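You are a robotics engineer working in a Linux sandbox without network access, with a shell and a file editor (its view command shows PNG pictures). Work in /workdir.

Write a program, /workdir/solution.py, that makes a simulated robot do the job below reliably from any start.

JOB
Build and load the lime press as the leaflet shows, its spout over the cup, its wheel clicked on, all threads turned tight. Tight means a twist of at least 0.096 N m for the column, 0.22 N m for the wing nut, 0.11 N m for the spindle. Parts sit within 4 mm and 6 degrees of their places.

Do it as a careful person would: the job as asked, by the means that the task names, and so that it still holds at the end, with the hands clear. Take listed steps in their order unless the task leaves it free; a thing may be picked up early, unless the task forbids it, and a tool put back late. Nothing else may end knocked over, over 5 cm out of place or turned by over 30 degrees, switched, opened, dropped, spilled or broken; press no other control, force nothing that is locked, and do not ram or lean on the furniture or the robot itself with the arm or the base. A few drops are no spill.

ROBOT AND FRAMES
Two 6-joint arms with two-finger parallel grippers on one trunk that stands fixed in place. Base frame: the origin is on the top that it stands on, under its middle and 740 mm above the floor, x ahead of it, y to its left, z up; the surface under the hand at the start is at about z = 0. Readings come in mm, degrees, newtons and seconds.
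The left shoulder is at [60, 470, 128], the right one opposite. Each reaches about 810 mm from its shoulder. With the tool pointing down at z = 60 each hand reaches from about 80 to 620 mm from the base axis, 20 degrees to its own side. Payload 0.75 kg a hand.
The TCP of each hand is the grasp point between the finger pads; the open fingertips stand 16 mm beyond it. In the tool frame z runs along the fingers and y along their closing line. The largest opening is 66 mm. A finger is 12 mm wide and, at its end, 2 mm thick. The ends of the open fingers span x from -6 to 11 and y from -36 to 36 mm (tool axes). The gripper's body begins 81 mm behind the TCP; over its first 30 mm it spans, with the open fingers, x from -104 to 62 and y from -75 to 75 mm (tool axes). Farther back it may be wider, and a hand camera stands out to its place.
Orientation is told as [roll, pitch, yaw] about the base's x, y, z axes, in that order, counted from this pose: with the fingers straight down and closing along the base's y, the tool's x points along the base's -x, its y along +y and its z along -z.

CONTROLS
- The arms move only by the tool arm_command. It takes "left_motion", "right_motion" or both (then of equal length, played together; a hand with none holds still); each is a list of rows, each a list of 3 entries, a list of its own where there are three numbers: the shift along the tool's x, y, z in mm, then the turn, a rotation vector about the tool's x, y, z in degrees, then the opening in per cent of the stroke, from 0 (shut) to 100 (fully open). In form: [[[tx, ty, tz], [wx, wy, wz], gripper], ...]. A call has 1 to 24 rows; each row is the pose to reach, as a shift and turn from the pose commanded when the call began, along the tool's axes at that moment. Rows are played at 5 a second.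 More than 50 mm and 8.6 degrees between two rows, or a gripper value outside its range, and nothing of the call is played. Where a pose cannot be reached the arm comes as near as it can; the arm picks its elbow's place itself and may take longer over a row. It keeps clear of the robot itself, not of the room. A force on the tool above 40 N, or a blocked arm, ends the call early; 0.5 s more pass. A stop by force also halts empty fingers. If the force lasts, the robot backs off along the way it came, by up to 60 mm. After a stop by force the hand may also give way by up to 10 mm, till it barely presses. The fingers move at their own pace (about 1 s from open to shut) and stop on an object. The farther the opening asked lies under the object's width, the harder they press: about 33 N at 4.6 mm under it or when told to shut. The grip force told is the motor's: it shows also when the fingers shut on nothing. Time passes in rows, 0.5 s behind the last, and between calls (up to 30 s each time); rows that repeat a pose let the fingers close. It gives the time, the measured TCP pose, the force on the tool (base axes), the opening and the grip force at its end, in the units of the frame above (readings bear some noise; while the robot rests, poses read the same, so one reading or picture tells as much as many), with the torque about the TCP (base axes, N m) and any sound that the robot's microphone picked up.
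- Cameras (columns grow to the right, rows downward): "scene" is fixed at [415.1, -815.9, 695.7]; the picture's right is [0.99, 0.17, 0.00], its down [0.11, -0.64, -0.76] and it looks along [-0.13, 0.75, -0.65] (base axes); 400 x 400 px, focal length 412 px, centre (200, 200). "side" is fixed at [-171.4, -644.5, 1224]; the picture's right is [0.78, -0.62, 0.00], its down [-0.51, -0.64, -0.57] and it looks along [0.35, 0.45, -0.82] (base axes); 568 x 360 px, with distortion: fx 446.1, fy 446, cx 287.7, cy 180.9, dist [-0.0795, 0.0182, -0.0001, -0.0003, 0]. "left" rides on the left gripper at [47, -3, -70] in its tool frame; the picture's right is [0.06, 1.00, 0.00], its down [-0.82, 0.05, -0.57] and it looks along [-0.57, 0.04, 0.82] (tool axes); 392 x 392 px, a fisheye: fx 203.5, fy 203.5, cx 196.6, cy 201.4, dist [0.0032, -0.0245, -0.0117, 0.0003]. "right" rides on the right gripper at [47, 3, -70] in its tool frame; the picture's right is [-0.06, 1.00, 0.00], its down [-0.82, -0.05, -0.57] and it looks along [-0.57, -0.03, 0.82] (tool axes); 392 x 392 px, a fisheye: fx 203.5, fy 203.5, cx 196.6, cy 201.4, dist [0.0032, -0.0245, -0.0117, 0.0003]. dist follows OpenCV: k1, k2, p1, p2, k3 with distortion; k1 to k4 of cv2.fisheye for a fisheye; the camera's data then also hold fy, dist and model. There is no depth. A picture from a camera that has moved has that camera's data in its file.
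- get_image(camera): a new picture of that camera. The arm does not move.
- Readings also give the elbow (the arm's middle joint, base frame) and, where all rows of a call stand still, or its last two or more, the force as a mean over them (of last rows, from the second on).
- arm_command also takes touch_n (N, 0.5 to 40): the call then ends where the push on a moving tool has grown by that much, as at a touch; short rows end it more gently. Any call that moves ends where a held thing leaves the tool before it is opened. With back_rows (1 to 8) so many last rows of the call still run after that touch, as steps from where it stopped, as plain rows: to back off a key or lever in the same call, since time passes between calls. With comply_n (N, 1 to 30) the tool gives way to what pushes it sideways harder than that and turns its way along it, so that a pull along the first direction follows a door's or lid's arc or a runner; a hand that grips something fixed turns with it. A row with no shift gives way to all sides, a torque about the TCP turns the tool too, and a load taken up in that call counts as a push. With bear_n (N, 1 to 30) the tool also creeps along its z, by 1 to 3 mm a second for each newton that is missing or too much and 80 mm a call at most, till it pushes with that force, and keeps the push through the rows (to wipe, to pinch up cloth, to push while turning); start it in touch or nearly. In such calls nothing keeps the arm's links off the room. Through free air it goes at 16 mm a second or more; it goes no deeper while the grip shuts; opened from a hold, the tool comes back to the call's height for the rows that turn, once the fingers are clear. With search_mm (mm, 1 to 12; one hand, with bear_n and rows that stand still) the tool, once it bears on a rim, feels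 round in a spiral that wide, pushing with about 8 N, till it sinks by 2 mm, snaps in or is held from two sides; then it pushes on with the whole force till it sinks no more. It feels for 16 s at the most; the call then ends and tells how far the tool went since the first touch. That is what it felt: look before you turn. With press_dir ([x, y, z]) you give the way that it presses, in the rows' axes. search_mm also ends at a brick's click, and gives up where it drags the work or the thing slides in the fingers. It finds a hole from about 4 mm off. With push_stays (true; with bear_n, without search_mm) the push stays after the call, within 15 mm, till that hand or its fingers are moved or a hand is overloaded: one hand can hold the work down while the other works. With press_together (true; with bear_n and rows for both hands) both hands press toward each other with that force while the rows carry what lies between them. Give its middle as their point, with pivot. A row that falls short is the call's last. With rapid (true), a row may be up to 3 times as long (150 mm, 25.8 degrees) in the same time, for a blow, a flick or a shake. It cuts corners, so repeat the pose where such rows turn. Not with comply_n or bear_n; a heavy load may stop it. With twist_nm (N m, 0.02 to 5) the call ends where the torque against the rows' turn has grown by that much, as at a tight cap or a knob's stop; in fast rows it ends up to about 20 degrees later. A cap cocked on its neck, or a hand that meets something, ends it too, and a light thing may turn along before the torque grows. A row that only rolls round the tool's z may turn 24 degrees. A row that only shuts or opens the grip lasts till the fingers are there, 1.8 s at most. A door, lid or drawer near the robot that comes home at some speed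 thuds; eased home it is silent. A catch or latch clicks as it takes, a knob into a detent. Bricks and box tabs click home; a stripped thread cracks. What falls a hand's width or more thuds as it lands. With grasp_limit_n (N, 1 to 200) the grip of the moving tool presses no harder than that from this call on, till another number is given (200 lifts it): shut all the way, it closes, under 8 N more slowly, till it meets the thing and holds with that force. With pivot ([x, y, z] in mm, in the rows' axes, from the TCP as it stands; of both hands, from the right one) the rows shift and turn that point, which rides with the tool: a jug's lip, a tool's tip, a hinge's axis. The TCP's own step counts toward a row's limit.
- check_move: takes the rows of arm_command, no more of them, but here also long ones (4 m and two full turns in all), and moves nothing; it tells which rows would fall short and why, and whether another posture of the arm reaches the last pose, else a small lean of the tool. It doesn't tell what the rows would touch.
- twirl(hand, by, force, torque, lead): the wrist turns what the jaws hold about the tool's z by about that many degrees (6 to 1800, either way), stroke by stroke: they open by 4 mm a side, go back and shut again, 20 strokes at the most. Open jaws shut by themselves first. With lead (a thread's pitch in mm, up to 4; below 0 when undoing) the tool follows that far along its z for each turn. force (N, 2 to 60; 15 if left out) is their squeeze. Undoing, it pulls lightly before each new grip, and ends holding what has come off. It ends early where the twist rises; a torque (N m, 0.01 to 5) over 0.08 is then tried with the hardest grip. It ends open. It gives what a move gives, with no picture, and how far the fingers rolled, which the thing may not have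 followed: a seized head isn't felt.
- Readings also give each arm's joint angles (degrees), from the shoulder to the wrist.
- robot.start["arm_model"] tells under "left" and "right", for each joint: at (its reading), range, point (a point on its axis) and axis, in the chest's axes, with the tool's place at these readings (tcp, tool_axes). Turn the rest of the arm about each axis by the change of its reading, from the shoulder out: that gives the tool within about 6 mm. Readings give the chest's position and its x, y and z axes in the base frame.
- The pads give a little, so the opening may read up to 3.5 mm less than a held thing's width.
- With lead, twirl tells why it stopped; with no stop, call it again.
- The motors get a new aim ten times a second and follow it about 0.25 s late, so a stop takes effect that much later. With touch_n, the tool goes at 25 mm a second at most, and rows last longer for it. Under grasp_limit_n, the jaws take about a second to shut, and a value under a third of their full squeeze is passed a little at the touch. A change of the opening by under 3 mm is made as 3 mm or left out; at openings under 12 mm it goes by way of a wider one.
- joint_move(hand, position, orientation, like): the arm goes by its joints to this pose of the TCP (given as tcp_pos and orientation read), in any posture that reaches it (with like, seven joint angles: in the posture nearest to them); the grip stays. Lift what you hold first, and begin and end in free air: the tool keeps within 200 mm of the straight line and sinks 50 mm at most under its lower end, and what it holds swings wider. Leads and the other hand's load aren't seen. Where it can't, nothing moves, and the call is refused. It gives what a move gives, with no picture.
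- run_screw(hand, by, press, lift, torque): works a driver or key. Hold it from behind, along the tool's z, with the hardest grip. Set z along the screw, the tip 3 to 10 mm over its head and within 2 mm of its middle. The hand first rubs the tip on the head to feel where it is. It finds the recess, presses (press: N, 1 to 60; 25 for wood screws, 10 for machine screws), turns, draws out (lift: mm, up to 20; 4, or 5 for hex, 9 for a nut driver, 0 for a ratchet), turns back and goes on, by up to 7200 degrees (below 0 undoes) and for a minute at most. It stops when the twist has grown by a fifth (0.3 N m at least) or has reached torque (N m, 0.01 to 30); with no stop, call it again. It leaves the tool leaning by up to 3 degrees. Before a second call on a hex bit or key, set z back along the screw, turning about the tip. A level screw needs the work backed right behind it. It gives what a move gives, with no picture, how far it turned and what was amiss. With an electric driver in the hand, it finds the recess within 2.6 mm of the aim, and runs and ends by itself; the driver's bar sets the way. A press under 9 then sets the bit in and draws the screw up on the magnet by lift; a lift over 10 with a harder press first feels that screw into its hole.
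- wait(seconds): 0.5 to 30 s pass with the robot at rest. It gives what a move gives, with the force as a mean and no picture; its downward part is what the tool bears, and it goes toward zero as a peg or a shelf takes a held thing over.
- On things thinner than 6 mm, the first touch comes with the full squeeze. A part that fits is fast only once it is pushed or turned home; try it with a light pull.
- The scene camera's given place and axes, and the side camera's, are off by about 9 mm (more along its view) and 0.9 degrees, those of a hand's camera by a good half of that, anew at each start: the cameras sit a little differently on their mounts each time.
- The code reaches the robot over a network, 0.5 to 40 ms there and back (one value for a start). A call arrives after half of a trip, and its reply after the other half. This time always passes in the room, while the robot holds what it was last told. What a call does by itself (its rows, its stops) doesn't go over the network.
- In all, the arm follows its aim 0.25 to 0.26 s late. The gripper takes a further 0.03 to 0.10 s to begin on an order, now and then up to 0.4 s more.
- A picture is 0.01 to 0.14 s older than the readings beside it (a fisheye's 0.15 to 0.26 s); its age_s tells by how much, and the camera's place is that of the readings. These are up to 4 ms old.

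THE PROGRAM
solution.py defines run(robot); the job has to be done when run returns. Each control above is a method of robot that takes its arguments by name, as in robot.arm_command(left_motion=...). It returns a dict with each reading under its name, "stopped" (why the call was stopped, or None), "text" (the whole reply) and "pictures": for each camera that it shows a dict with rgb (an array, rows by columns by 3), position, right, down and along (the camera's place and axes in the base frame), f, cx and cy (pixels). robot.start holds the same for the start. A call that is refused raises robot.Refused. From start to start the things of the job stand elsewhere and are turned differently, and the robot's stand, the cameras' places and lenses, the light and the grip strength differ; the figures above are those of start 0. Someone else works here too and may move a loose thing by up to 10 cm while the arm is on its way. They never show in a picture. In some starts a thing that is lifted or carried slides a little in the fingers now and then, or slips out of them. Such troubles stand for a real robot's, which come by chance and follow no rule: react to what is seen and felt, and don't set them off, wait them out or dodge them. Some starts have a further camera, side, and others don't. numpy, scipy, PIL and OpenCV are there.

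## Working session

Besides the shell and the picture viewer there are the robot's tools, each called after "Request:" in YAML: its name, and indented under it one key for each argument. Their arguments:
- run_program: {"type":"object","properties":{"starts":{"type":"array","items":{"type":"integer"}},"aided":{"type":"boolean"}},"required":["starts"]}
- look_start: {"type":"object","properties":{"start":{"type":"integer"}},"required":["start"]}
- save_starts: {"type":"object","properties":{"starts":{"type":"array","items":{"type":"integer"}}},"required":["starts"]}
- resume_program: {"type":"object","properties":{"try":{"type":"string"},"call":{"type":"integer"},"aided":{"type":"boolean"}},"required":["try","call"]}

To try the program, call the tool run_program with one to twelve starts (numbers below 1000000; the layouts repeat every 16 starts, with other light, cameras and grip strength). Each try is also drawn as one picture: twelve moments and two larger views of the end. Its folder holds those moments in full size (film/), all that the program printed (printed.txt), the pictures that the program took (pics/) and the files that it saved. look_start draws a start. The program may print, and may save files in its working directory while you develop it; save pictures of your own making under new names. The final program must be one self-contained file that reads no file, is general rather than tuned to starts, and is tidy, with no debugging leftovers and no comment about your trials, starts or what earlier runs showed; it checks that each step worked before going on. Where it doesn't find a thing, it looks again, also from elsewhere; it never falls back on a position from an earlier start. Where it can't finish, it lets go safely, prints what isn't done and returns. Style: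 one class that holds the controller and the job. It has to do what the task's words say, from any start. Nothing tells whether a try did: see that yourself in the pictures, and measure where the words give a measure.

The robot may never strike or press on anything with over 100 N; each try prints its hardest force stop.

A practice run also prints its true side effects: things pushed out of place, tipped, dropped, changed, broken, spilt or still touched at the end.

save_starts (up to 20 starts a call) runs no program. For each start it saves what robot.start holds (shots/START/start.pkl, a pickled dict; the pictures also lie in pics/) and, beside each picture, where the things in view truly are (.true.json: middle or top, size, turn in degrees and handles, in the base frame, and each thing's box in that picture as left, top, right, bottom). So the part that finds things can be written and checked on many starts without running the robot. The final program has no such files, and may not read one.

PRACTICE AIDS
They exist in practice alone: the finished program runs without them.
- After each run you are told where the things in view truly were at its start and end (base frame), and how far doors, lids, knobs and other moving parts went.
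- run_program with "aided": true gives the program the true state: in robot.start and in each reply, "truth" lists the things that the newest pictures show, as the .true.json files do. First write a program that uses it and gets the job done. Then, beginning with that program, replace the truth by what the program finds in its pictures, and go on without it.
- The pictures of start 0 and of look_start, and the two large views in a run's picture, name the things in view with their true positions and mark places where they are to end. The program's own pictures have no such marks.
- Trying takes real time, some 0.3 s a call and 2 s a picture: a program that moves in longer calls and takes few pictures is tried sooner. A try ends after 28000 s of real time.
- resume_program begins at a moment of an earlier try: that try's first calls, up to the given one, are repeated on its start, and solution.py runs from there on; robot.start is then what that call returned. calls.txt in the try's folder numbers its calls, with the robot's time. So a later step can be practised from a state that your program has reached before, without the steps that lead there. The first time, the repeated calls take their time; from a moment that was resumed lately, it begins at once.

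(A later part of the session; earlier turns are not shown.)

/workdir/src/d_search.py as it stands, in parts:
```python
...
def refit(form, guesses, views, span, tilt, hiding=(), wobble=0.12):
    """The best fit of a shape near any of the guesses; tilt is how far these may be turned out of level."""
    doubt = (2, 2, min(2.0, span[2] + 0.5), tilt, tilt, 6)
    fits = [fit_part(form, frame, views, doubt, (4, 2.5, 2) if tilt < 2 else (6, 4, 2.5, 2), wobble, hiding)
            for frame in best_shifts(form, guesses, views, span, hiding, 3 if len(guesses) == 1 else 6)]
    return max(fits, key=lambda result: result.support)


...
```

```bash
cd /workdir; g(){ echo "--- $1 $2"; grep -B$3 -A$4 -m$5 "$2" runs/031_start$1/printed.txt | cut -c1-160; }; g 2 "washer does not sit" 16 3 1; g 14 "pan does not sit" 8 0 3; g 14 "crossbar does not" 12 8 1; g 4 "column is not on" 14 5 1; g 4 "basket is not in" 5 4 1; g 6 "spindle is not on" 18 6 1; g 13 "spindle is not on" 18 12 1; g 13 "disc does not" 8 3 1
```

```text
--- 2 washer does not sit
  last look 0.63 0.68 [-0.8 -0.1  1.8 -0.4  0.   0. ] [-0.3  0.3 -0.4 -0.  -0.   0. ]
  grasp [-0.   0.1 -1.7 -0.3  0.  -0.1] w 20.5 f 28.5 [0.9, 0.0, 6.2]
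  hold 0.68 63 [-0.3  0.   1.1  0.1 -0.1 -0. ]
  poke [0. 0.] at [-0.2  0.2 23.2] reached 15.4 of 16.5 [0.7, 4.8, 3.5]
  poke [1.1 0.6] at [ 0.6  0.4 19.3] reached 15.2 of 16.5 [1.2, 4.3, 6.0]
  poke [0.  1.3] at [ 0.8  2.2 20.1] reached 6.2 of 16.5 [2.7, 6.5, 2.1]
  inspect washer 0.65 0.76 [-0.6  0.9] [ 1.1  1.  -1.   0.   0. ]
TRUE washer ([22.0, 69.0, 170.0], -136.0, 0) [([306.0, -30.0, 30.0], -90.0, 0)]
== mark 619 t=832 wall=905 washer
  measure washer [ 283.2 -201.    23.1] [0.0, 0.0, 1.0] support 0.73 colour 0.77
  plan washer right lean 0 w 22 cost 6
  last look 0.74 0.88 [-0.1 -0.3  0.2  0.1  0.3 -0. ] [ 0.  -0.5 -0.7  0.1  0.   0. ]
  grasp [ 0.1  0.4  0.6  0.3 -0.2 -0. ] w 20.8 f 27.3 [-1.5, -2.5, 0.1]
  hold 0.68 69 [-2.4 -0.1  2.6 -0.   2.5 -0. ]
  poke [0. 0.] at [ 0.   0.4 20.9] reached 13.1 of 16.5 [0.5, 0.6, 9.6]
  inspect washer 0.23 0.40 [6.4 4.1] [ 7.6 -8.3  8.3  2.5  0. ]
the washer does not sit in its place.
  measure washer [ 330.4 -102.8  167.6] [-0.0, 0.0, 1.0] support 0.35 colour 0.41
  measure washer [246.3  55.   17.4] [0.0, -0.0, 1.0] support 0.33 colour 0.51
  measure washer [246.9  56.5  14.1] [0.19, -0.18, 0.97] support 0.48 colour 0.50
--- 14 pan does not sit
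== mark 97 t=137 wall=190 cup
  measure pan [493.6 300.6  19.8] [0.09, 0.18, 0.98] support 0.58 colour 0.85
  plan pan left lean 20 w 1.6 cost 9
  last look 0.53 0.55 [-0.1 -0.1  0.5 -0.6  0.   0.1] [ 0.1  0.   0.6 -0.4  0.1 -0. ]
  grasp [ 0.6  0.8  0.4  0.2 -0.2 -0.3] w 2.5 f 33.7 [3.1, 1.1, 5.6]
  hold 0.51 304 [ 0.5 -0.1  6.1 -1.3 -5.6 -0.8]
  poke [0. 0.] at [ 2.7 -0.4 11.7] reached 4.1 of 8.0 [5.6, -9.0, -0.7]
  inspect pan 0.71 0.65 [0.8 1.1] [  1.3   0.6  -0.6   0.6 121.4]
the pan does not sit in its place.
--
  inspect pan 0.52 0.53 [-0.9  0.6] [  1.    1.2  -1.2   0.5 120.9]
  measure pan [377.7 -79.6  66.6] [-0.02, 0.0, 1.0] support 0.46 colour 0.53
  plan pan right lean 0 w 1.6 cost 1
  last look 0.44 0.43 [-0.1  0.3  0.5  0.2  0.  -0. ] [-0.2  0.5  0.6  0.2  0.2 -0.1]
  grasp [-0.1 -1.  -1.8 -0.   0.1 -0.1] w 2.8 f 32.7 [-0.7, -1.9, 1.6]
  hold 0.51 302 [ 0.   1.   0.5 -0.9 -2.2 -0.4]
  poke [0. 0.] at [ 0.7  0.4 13.9] reached 2.1 of 8.0 [2.6, 2.1, 2.1]
  inspect pan 0.53 0.56 [-1.2 -0.4] [  1.3   1.6  -1.6   0.7 160.3]
the pan does not sit in its place.
--
  inspect pan 0.54 0.55 [ 0.2 -0.6] [  0.6   0.5  -0.5   1.7 160.1]
  measure pan [378.3 -80.3  66.2] [-0.02, 0.0, 1.0] support 0.61 colour 0.79
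  plan pan right lean 0 w 1.6 cost 4
  last look 0.56 0.46 [ 0.3 -0.1 -0.6 -0.1 -0.4 -0.1] [-0.3 -0.7  0.2  0.3 -0.8  0.1]
  grasp [-0.2 -0.4  1.  -0.1 -0.1 -0.3] w 2.8 f 32.4 [-2.5, -3.2, -0.7]
  hold 0.57 302 [ 1.6 -0.3  0.8 -0.1  1.   0.1]
  poke [0. 0.] at [-2.2 -0.8 10.5] reached 0.8 of 8.0 [-0.1, -0.2, -0.5]
  inspect pan 0.48 0.50 [-0.2 -0.6] [ 0.6  1.7 -1.7  0.3 61.3]
the pan does not sit in its place.
--- 14 crossbar does not
  measure crossbar [ 400.6 -340.    34.2] [0.0, 0.0, 1.0] support 0.74 colour 0.89
  plan crossbar right lean 0 w 30 cost 5
  last look 0.71 0.66 [-0.   0.1 -0.  -0.  -0.1  0. ] [-0.   0.2 -0.1  0.  -0.1  0. ]
  grasp [ 0.3  0.2  1.  -0.  -0.1  0.2] w 29.4 f 33.3 [-0.2, 0.6, -0.1]
  hold 0.68 384 [-1.8 -0.1  1.1  0.  -0.   0.2]
  poke [0. 0.] at [ 0.1 -0.9 31.8] reached 29.3 of 28.5 [1.5, 3.1, 8.5]
  poke [0.9 0.5] at [ 0.8  0.8 30.5] reached 29.2 of 28.5 [3.4, 5.1, 6.7]
  poke [0. 1.] at [ 0.3 -0.8 31.3] reached 29.0 of 28.5 [3.4, 2.8, 6.1]
  poke [-0.9  0.5] at [-1.2  0.2 31.5] reached 29.0 of 28.5 [2.8, 3.4, 6.8]
  poke [-0.9 -0.5] at [-1.1 -0.7 30.3] reached 28.8 of 28.5 [2.6, 2.7, 7.7]
  poke [-0. -1.] at [ 1.1 -0.7 29.8] reached 28.8 of 28.5 [1.9, 2.6, 6.9]
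  poke [ 0.9 -0.5] at [ 1.  -0.4 31.2] reached 29.0 of 28.5 [2.5, 4.3, 7.4]
the crossbar does not go into its place.
  hold 0.72 384 [ 0.5 -0.  -0.2  0.2  1.1 -0.1]
  poke [0. 0.] at [-0.4 -0.4 35.4] reached 23.0 of 28.5 [3.3, 4.8, 0.4]
  inspect crossbar 0.62 0.62 [-0.3  0.8] [ 0.8  0.6 -0.6  0.1  0. ]
TRUE crossbar ([23.0, -1.0, 165.0], -90.0, 0) [([356.0, -80.0, 30.0], -90.0, 0)]
== mark 838 t=1124 wall=1144 crossbar
  measure washer [ 330.1 -256.    24.1] [0.02, 0.1, 0.99] support 0.89 colour 0.84
  plan washer right lean 20 w 22 cost 16
  last look 0.81 0.75 [ 0.  -0.4  0.3 -0.2  0.5 -0.2] [ 0.4 -0.4 -0.3  0.   0.1 -0.1]
--- 4 column is not on
  plan column right lean 46 w 19.2 cost 18
  last look 0.55 0.54 [-0.   0.5  0.5  0.3  0.1  0.1] [-0.1  0.3  0.1  0.1 -0.   0. ]
  grasp [-0.5  0.6 -1.6 -0.3  0.1  0.3] w 17.9 f 33.5 [2.2, 4.0, 0.0]
  hold 0.58 227 [ 0.7  0.3 -0.2 -0.2  1.2  0.2]
  poke [0. 0.] at [ 1.4  0.5 21.1] reached 17.7 of 16.0 [2.5, 3.4, 6.0]
  poke [1.7 1. ] at [ 3.8  2.5 20.8] reached 17.4 of 16.0 [3.0, 3.7, 8.2]
  poke [0. 2.] at [-0.4  2.  18.5] reached 17.7 of 16.0 [0.0, 2.7, 6.7]
  poke [-1.7  1. ] at [-1.6  0.4 17.7] reached 17.7 of 16.0 [2.0, 3.7, 6.3]
  poke [-1.7 -1. ] at [-1.6  0.3 18.7] reached 12.2 of 16.0 [1.0, 1.0, 0.5]
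  wind column left lean 1.1 start -90 friction 0.04
  missed 14.4 [-1.  -0.4  1.5]
  missed 13.3 [-0.1 -0.4  0.9]
  missed 14.0 [ 0.8  2.2 -0.8]
  missed 16.0 [-0.2  0.8  0. ]
the column is not on its thread.
  measure column [372.7 126.3 102.3] [0.0, -0.0, 1.0] support 0.68 colour 0.79
  measure column [373.1 126.6 102.3] [-0.0, 0.0, 1.0] support 0.70 colour 0.80
  plan column left lean 0 w 19.2 cost 0
  last look 0.71 0.75 [-0.  -0.3 -0.2  0.  -0.1  0.1] [ 0.2 -0.3 -0.3 -0.  -0.   0. ]
  grasp [ 0.   1.4 -1.5  0.2  0.2  0.2] w 17.9 f 32.8 [3.7, -3.0, 0.8]
--- 4 basket is not in
== mark 197 t=272 wall=313 disc
  measure basket [494.6 233.2  41.7] [0.01, 0.01, 1.0] support 0.60 colour 0.70
  plan basket left lean 0 w 58.4 cost 0
  last look 0.55 0.48 [-0.  -0.5 -0.2 -0.3  0.4  0. ] [ 0.4 -0.2 -0.4  0.3  0.1 -0. ]
  grasp [ -3.2 -15.2  15.8  -1.8  -1.5  -0.8] w 65.9 f 0.6 [-4.2, -1.3, 22.8]
the basket is not in the fingers.
  measure basket [498.4 229.6  40.3] [0.0, -0.01, 1.0] support 0.53 colour 0.68
  plan basket left lean 20 w 58.4 cost 6
  last look 0.47 0.49 [ 0.5  1.4  0.4  1.1  0.4 -0.1] [ 0.9 -0.2 -0.3 -0.4 -0.2  0. ]
  grasp [ 0.1 -0.8  1.  -0.1  0.1  0.1] w 57.7 f 19.3 [-1.9, 0.6, 0.7]
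--- 6 spindle is not on
  stroke 12 gone 142 left 0.0 M -0.12 w 15.2 [-0.3 -1.1 -1.6] ([22.0, -70.0, 181.0], -121.0, 0)
  tight [0.23, 0.26, 0.31] w 15.0 ([22.0, -70.0, 181.0], -127.0, 0)
TRUE nut ([22.0, -70.0, 181.0], -127.0, 0) [([356.0, 20.0, 30.0], -90.0, 0)]
== mark 1656 t=1880 wall=2154 nut
  measure spindle [ 388.7 -497.6   11.8] [0.98, -0.09, 0.16] support 0.64 colour 0.60
  plan spindle right lean 46 w 28 cost 12
  last look 0.44 0.43 [ 0.3 -0.6 -1.  -0.1 -0.3  0.5] [-0.1 -0.7 -0.2 -0.  -0.   0.4]
  grasp [-0.3  0.2 -1.  -0.1  0.   0.2] w 27.1 f 30.0 [2.1, 0.1, -0.1]
  hold 0.87 178 [-0.3 -0.2 -1.   0.1  1.7 -0. ]
  poke [-5.2  3. ] at [-5.8  3.4 24.9] reached 23.6 of 22.5 [1.9, 0.9, 6.5]
  poke [0. 0.] at [ 0.1  0.4 25.9] reached 21.3 of 22.5 [0.2, -1.8, 7.6]
  wind spindle left lean 12.6 start -24 friction 0.02
  stroke 0 gone 46 left 19.4 M 0.03 w 27.5 [-0.2  0.3  6.7] ([23.0, 1.0, 213.0], -139.0, 5)
  [1707 1950s] heard: thud
  missed 23.3 [ 0.5 -0.6  2.7]
  missed 23.3 [0.2 0.4 2.7]
  missed 23.3 [ 0.5  0.2 -2.7]
  missed 23.3 [-0.5  0.7  6.4]
the spindle is not on its thread.
  measure spindle [380.7  12.3 212.3] [0.21, -0.18, 0.96] support 0.30 colour 0.41
  measure spindle [162.7  39.7  12. ] [-0.89, 0.42, 0.16] support 0.14 colour 0.71
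  measure spindle [162.1  39.8  12. ] [-0.89, 0.42, 0.16] support 0.14 colour 0.70
  measure spindle [164.3  38.8  11.7] [-0.9, 0.41, 0.16] support 0.57 colour 0.50
  measure spindle [164.2  38.6  11.7] [-0.9, 0.41, 0.16] support 0.57 colour 0.51
  plan spindle left lean -56 w 28 cost 26
--- 13 spindle is not on
  last look 0.46 0.41 [ 0.3 -0.5  0.6  0.   0.1  0.2] [ 0.7 -0.4 -1.2 -0.  -0.   0.5]
  grasp [ 0.3 -0.4 -0.   0.1  0.1  0.1] w 27.0 f 32.7 [1.3, 0.7, 6.1]
  hold 0.56 170 [-5.2  0.2  5.5 -0.   3.3 -0. ]
  bar 0.60 523 [-0.4  2.8  0.2  0.5]
  poke [1.5 5.8] at [ 1.3  6.4 28.2] reached 28.1 of 22.5 [-1.6, 2.0, 14.4]
  poke [0. 0.] at [-0.7  0.4 28. ] reached 28.0 of 22.5 [-1.6, 3.6, 16.9]
  poke [1.7 1. ] at [ 3.2  0.6 28. ] reached 27.8 of 22.5 [-1.9, 0.2, 18.1]
  poke [0. 2.] at [ 3.7  0.8 27.8] reached 27.7 of 22.5 [-1.2, -0.6, 18.2]
  poke [-1.7  1. ] at [-0.6 -0.1 27.8] reached 27.4 of 22.5 [2.1, 1.7, 18.3]
  poke [-1.7 -1. ] at [-3.2 -1.2 27.4] reached 27.2 of 22.5 [-1.9, 0.5, 19.9]
  poke [-0. -2.] at [-2.7 -0.4 27. ] reached 27.3 of 22.5 [-1.8, 1.1, 20.9]
  poke [ 1.7 -1. ] at [ 0.1  1.1 27.1] reached 26.8 of 22.5 [-2.5, 3.3, 19.8]
  [1573 1780s] heard: thud
  wind spindle left lean 12.1 start -24 friction 0.03
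  missed 22.9 [ 1.  -0.9  3.1]
  missed 22.9 [-1.4  1.3  2.4]
  missed 22.9 [-1.9  0.3  0.4]
  missed 22.9 [0.9 0.4 3.1]
the spindle is not on its thread.
  measure spindle [365.8  19.1 206.6] [-0.23, 0.02, 0.97] support 0.28 colour 0.43
  measure spindle [265.7  78.4  15.3] [-0.13, -0.99, -0.06] support 0.02 colour 0.00
  measure spindle [313.1  -7.8  11.9] [0.65, 0.74, 0.16] support -0.00 colour 0.47
  measure spindle [ 99.4 113.7  12.3] [-0.97, -0.17, 0.15] support 0.58 colour 0.46
  measure spindle [ 99.2 113.7  12.6] [-0.97, -0.21, 0.16] support 0.54 colour 0.43
  plan spindle left lean -64 w 28 cost 29
  last look 0.48 0.30 [-0.6 -0.4  0.1  0.3  0.5 -1.2] [-0.4 -0.2 -0.2  0.  -0.1 -0.2]
  grasp [-0.3  0.7 -1.  -0.  -0.   0.5] w 27.0 f 32.6 [-0.2, -1.1, 6.6]
  hold 0.53 115 [-0.9 -1.1  0.6  0.4 -0.7  0.8]
  poke [ 1.6 -5.8] at [ 1.3 -4.9 25.4] reached 22.3 of 22.5 [-1.3, 0.7, 8.7]
  poke [0. 0.] at [-0.8  0.5 25.9] reached 20.0 of 22.5 [-0.1, -3.0, 7.1]
  wind spindle left lean 12.5 start -24 friction 0.06
--- 13 disc does not
== mark 156 t=193 wall=246 pan
  measure disc [350.9 363.6  14.4] [0.0, 0.0, 1.0] support 0.92 colour 0.90
  plan disc left lean 0 w 50.6 cost 8
  last look 0.93 0.95 [ 0.1  0.   0.1 -0.1  0.1  0.1] [ 0.2 -0.1  0.  -0.1 -0.   0. ]
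  grasp [-0.5 -0.4 -1.5  0.1  0.1  0.2] w 49.9 f 33.0 [-0.1, 1.2, 0.0]
  hold 0.62 126 [ 0.2  0.2 -0.4 -0.1 -1.   0. ]
  poke [0. 0.] at [-0.3  1.2  6.7] reached 0.9 of 8.0 [4.4, -4.4, 3.0]
  inspect disc 0.86 0.87 [-2.2 -0.7] [ 3.   1.2 -1.2  0.3  0. ]
the disc does not sit in its place.
  measure disc [371.8  16.4  67.6] [-0.0, -0.0, 1.0] support 0.79 colour 0.80
  inspect disc 0.78 0.78 [-1.9 -0.7] [ 2.8  0.8 -0.8  0.1  0. ]
TRUE disc ([21.0, 0.0, 67.0], -36.0, 0) [([355.0, 20.0, 30.0], -90.0, 0)]
```

```bash
cd /workdir
python3 show.py 031_start14 | cut -c1-900; python3 show.py 031_start2 | tr '|' '\n' | awk '$NF~/n6[0-9][0-9]/' | tr '\n' '|'
```

```text
20 l look_at  n68 | 21 l look_at  n71 | 22 l grasp  n77 | 23 l sight_site cup n85 | 24 l two_views  n94 | 25 l look_at  n97 | 26 l look_at  n100 | 27 l look_at  n103 | 28 l grasp  n106 | 29 l sight_site pan n117 | 30 l two_views  n129 | 31 l look_at  n132 | 34 r look_at  n145 | 35 r look_at  n148 | 36 r look_at  n151 | 37 r look_at  n154 | 38 r grasp  n157 | 39 r sight_site pan n165 | 40 r two_views  n177 | 41 r look_at  n180 | 44 r look_at  n192 | 45 r look_at  n195 | 46 r look_at  n198 | 47 r look_at  n201 | 48 r grasp  n204 | 49 r sight_site pan n213 | 50 r two_views  n224 | 51 r look_at  n227 | 54 r look_at  n239 | 55 r look_at  n242 | 56 r look_at  n245 | 57 r look_at  n248 | 58 r grasp  n251 | 59 r sight_site pan n259 | 60 r two_views  n271 | 61 r look_at  n274 | 62 l look_at  n278 | 63 l look_at  n281 | 64 l grasp  n284 | 65 l sight_site disc n294 | 66 l two_views  n314 | 67 l loo
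 91 r two_views  n616 | 92 r look_at  n619 | 93 r look_at  n622 | 94 r look_at  n625 | 95 r grasp  n628 | 96 r sight_site washer n636 | 97 r two_views  n648 | 98 r look_at  n651 | 101 r look_at  n663 | 102 r look_at  n666 | 103 l look_at  n670 | 104 l look_at  n673 | 105 r look_at  n677 | 106 r look_at  n680 | 107 r look_at  n683 | 108 r look_at  n686 | 109 r look_at  n689 | 110 r look_at  n692 | 111 r look_at  n695 | 112 r look_at  n698 |
```

View /workdir/runs/031_start7/film.png

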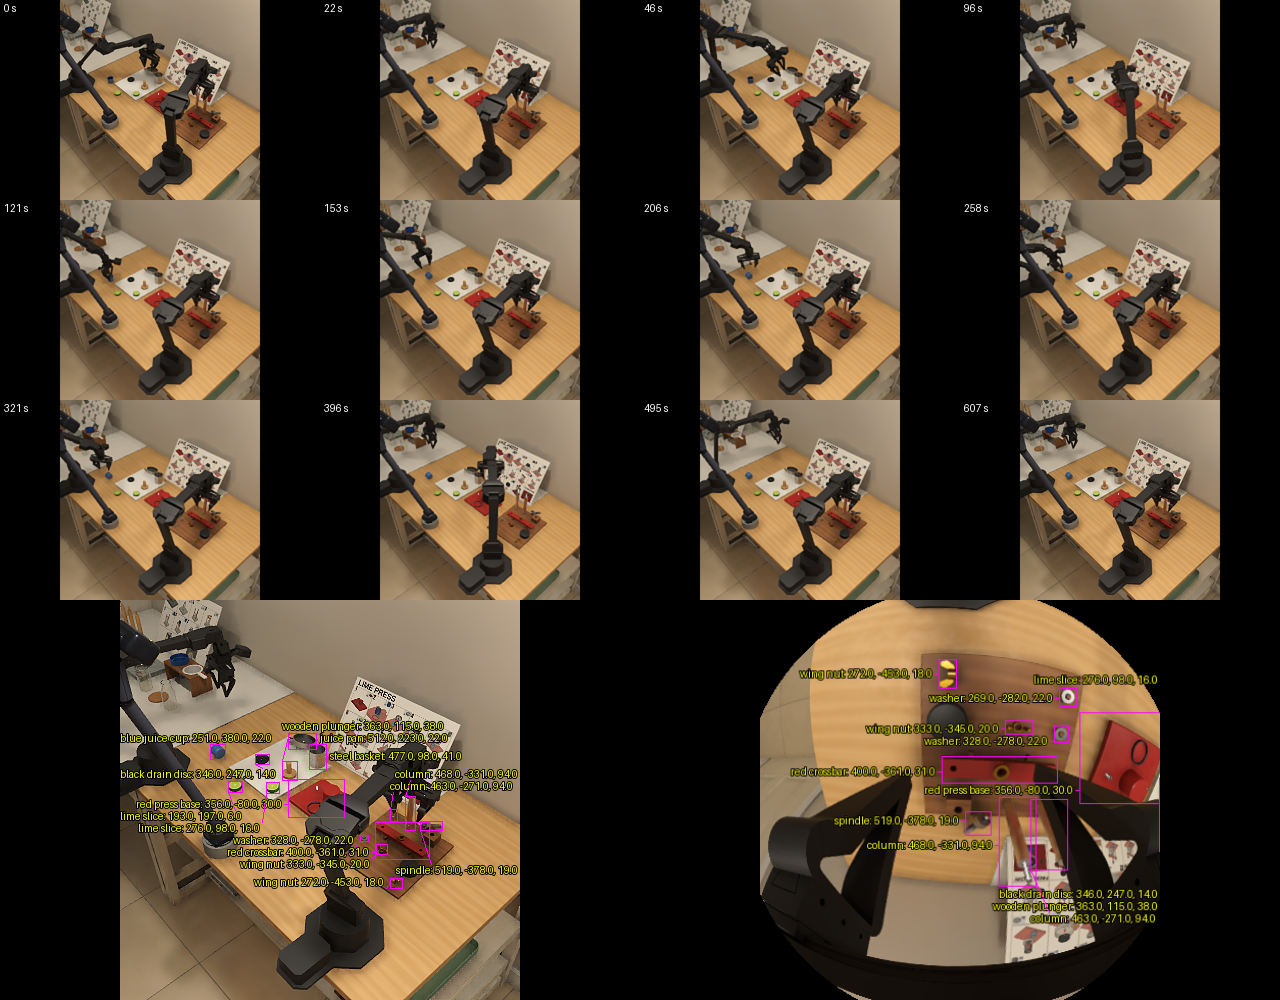

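```bash
cd /workdir && ls && wc -l src/*.py && cat build.sh && cat ex_full.py
```

```text
__pycache__
build.sh
cal1.pkl
dev.py
dims.py
dims2.py
ed.py
ex.py
ex_full.py
exh.py
exlib.py
fit0.py
kin.py
lint.py
mock.py
mock2.py
mon.sh
nuis.pkl
o1.txt
o2.txt
off.py
pics
runs
shots
show.py
solution.py
src
src_030
start0
t1.py
t10.py
t11.py
t12.py
t13.py
t14.py
t15.py
t16.py
t17.py
t18.py
t19.py
t2.py
t20.py
t21.py
t22.py
t23.py
t24.py
t25.py
t26.py
t27.py
t3.py
t30.py
t31.py
t31f.py
t32.py
t33.py
t34.py
t35.py
t4.py
t5.py
t5b.py
t6.py
t7.py
t8.py
t9.py
truthlib.py
v
vis.py
   148 src/a_geom.py
   266 src/b_vision.py
   200 src/c_parts.py
   305 src/d_search.py
   249 src/m_motion.py
   134 src/n_sight.py
    43 src/o_stock.py
   304 src/p_hand.py
   223 src/q_set.py
   175 src/r_turn.py
   109 src/s_job.py
    63 src/x_dbg.py
     4 src/z_run.py
  2223 total
#!/bin/bash
# build.sh [experiment file [try:call ...]]
cd /workdir; if [ -n "$1" ]; then cat src/[a-w]_*.py src/x_dbg.py $1 > solution.py; else cat src/[a-w]_*.py src/z_*.py > solution.py; fi
for a in "${@:2}"; do python3 -c "
import pickle,base64
t,n='$a'.split(':'); n=int(n); T=float([l for l in open('runs/%s/calls.txt'%t) if l.split()[:1]==[str(n)]][0].split()[1])
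print('RESUME.append((%r,%d,%r))'%(T,n,base64.b64encode(pickle.load(open('runs/%s/states.pkl'%t,'rb'))[n])))" >> solution.py; done
python3 -m py_compile solution.py
def experiment(c):
    if not c.parts: c.prepare(); mark(c)
    steps=c.steps()
    for p in c.parts:
        if p.seat is not None and not p.site.play and getattr(p,'done',0): p.seat[:3,3]=p.site.at[:3,3]
    c.follow_base(); begun=any(getattr(p,'done',0) for p in c.parts)
    try:
        for f,p in steps:
            if f==c.move_off:
                if not begun: c.carry_out(f,p)
            elif not getattr(p,'done',0):
                c.carry_out(f,p); p.done=1; print('TRUE',p.kind,near_truth(c,p),tr('base')); mark(c,p.kind)
        out='ALL DONE'
    except Trouble as e: out='FAILED %s'%e
    finally: c.withdraw()
    print(' '*700); print(out)
```

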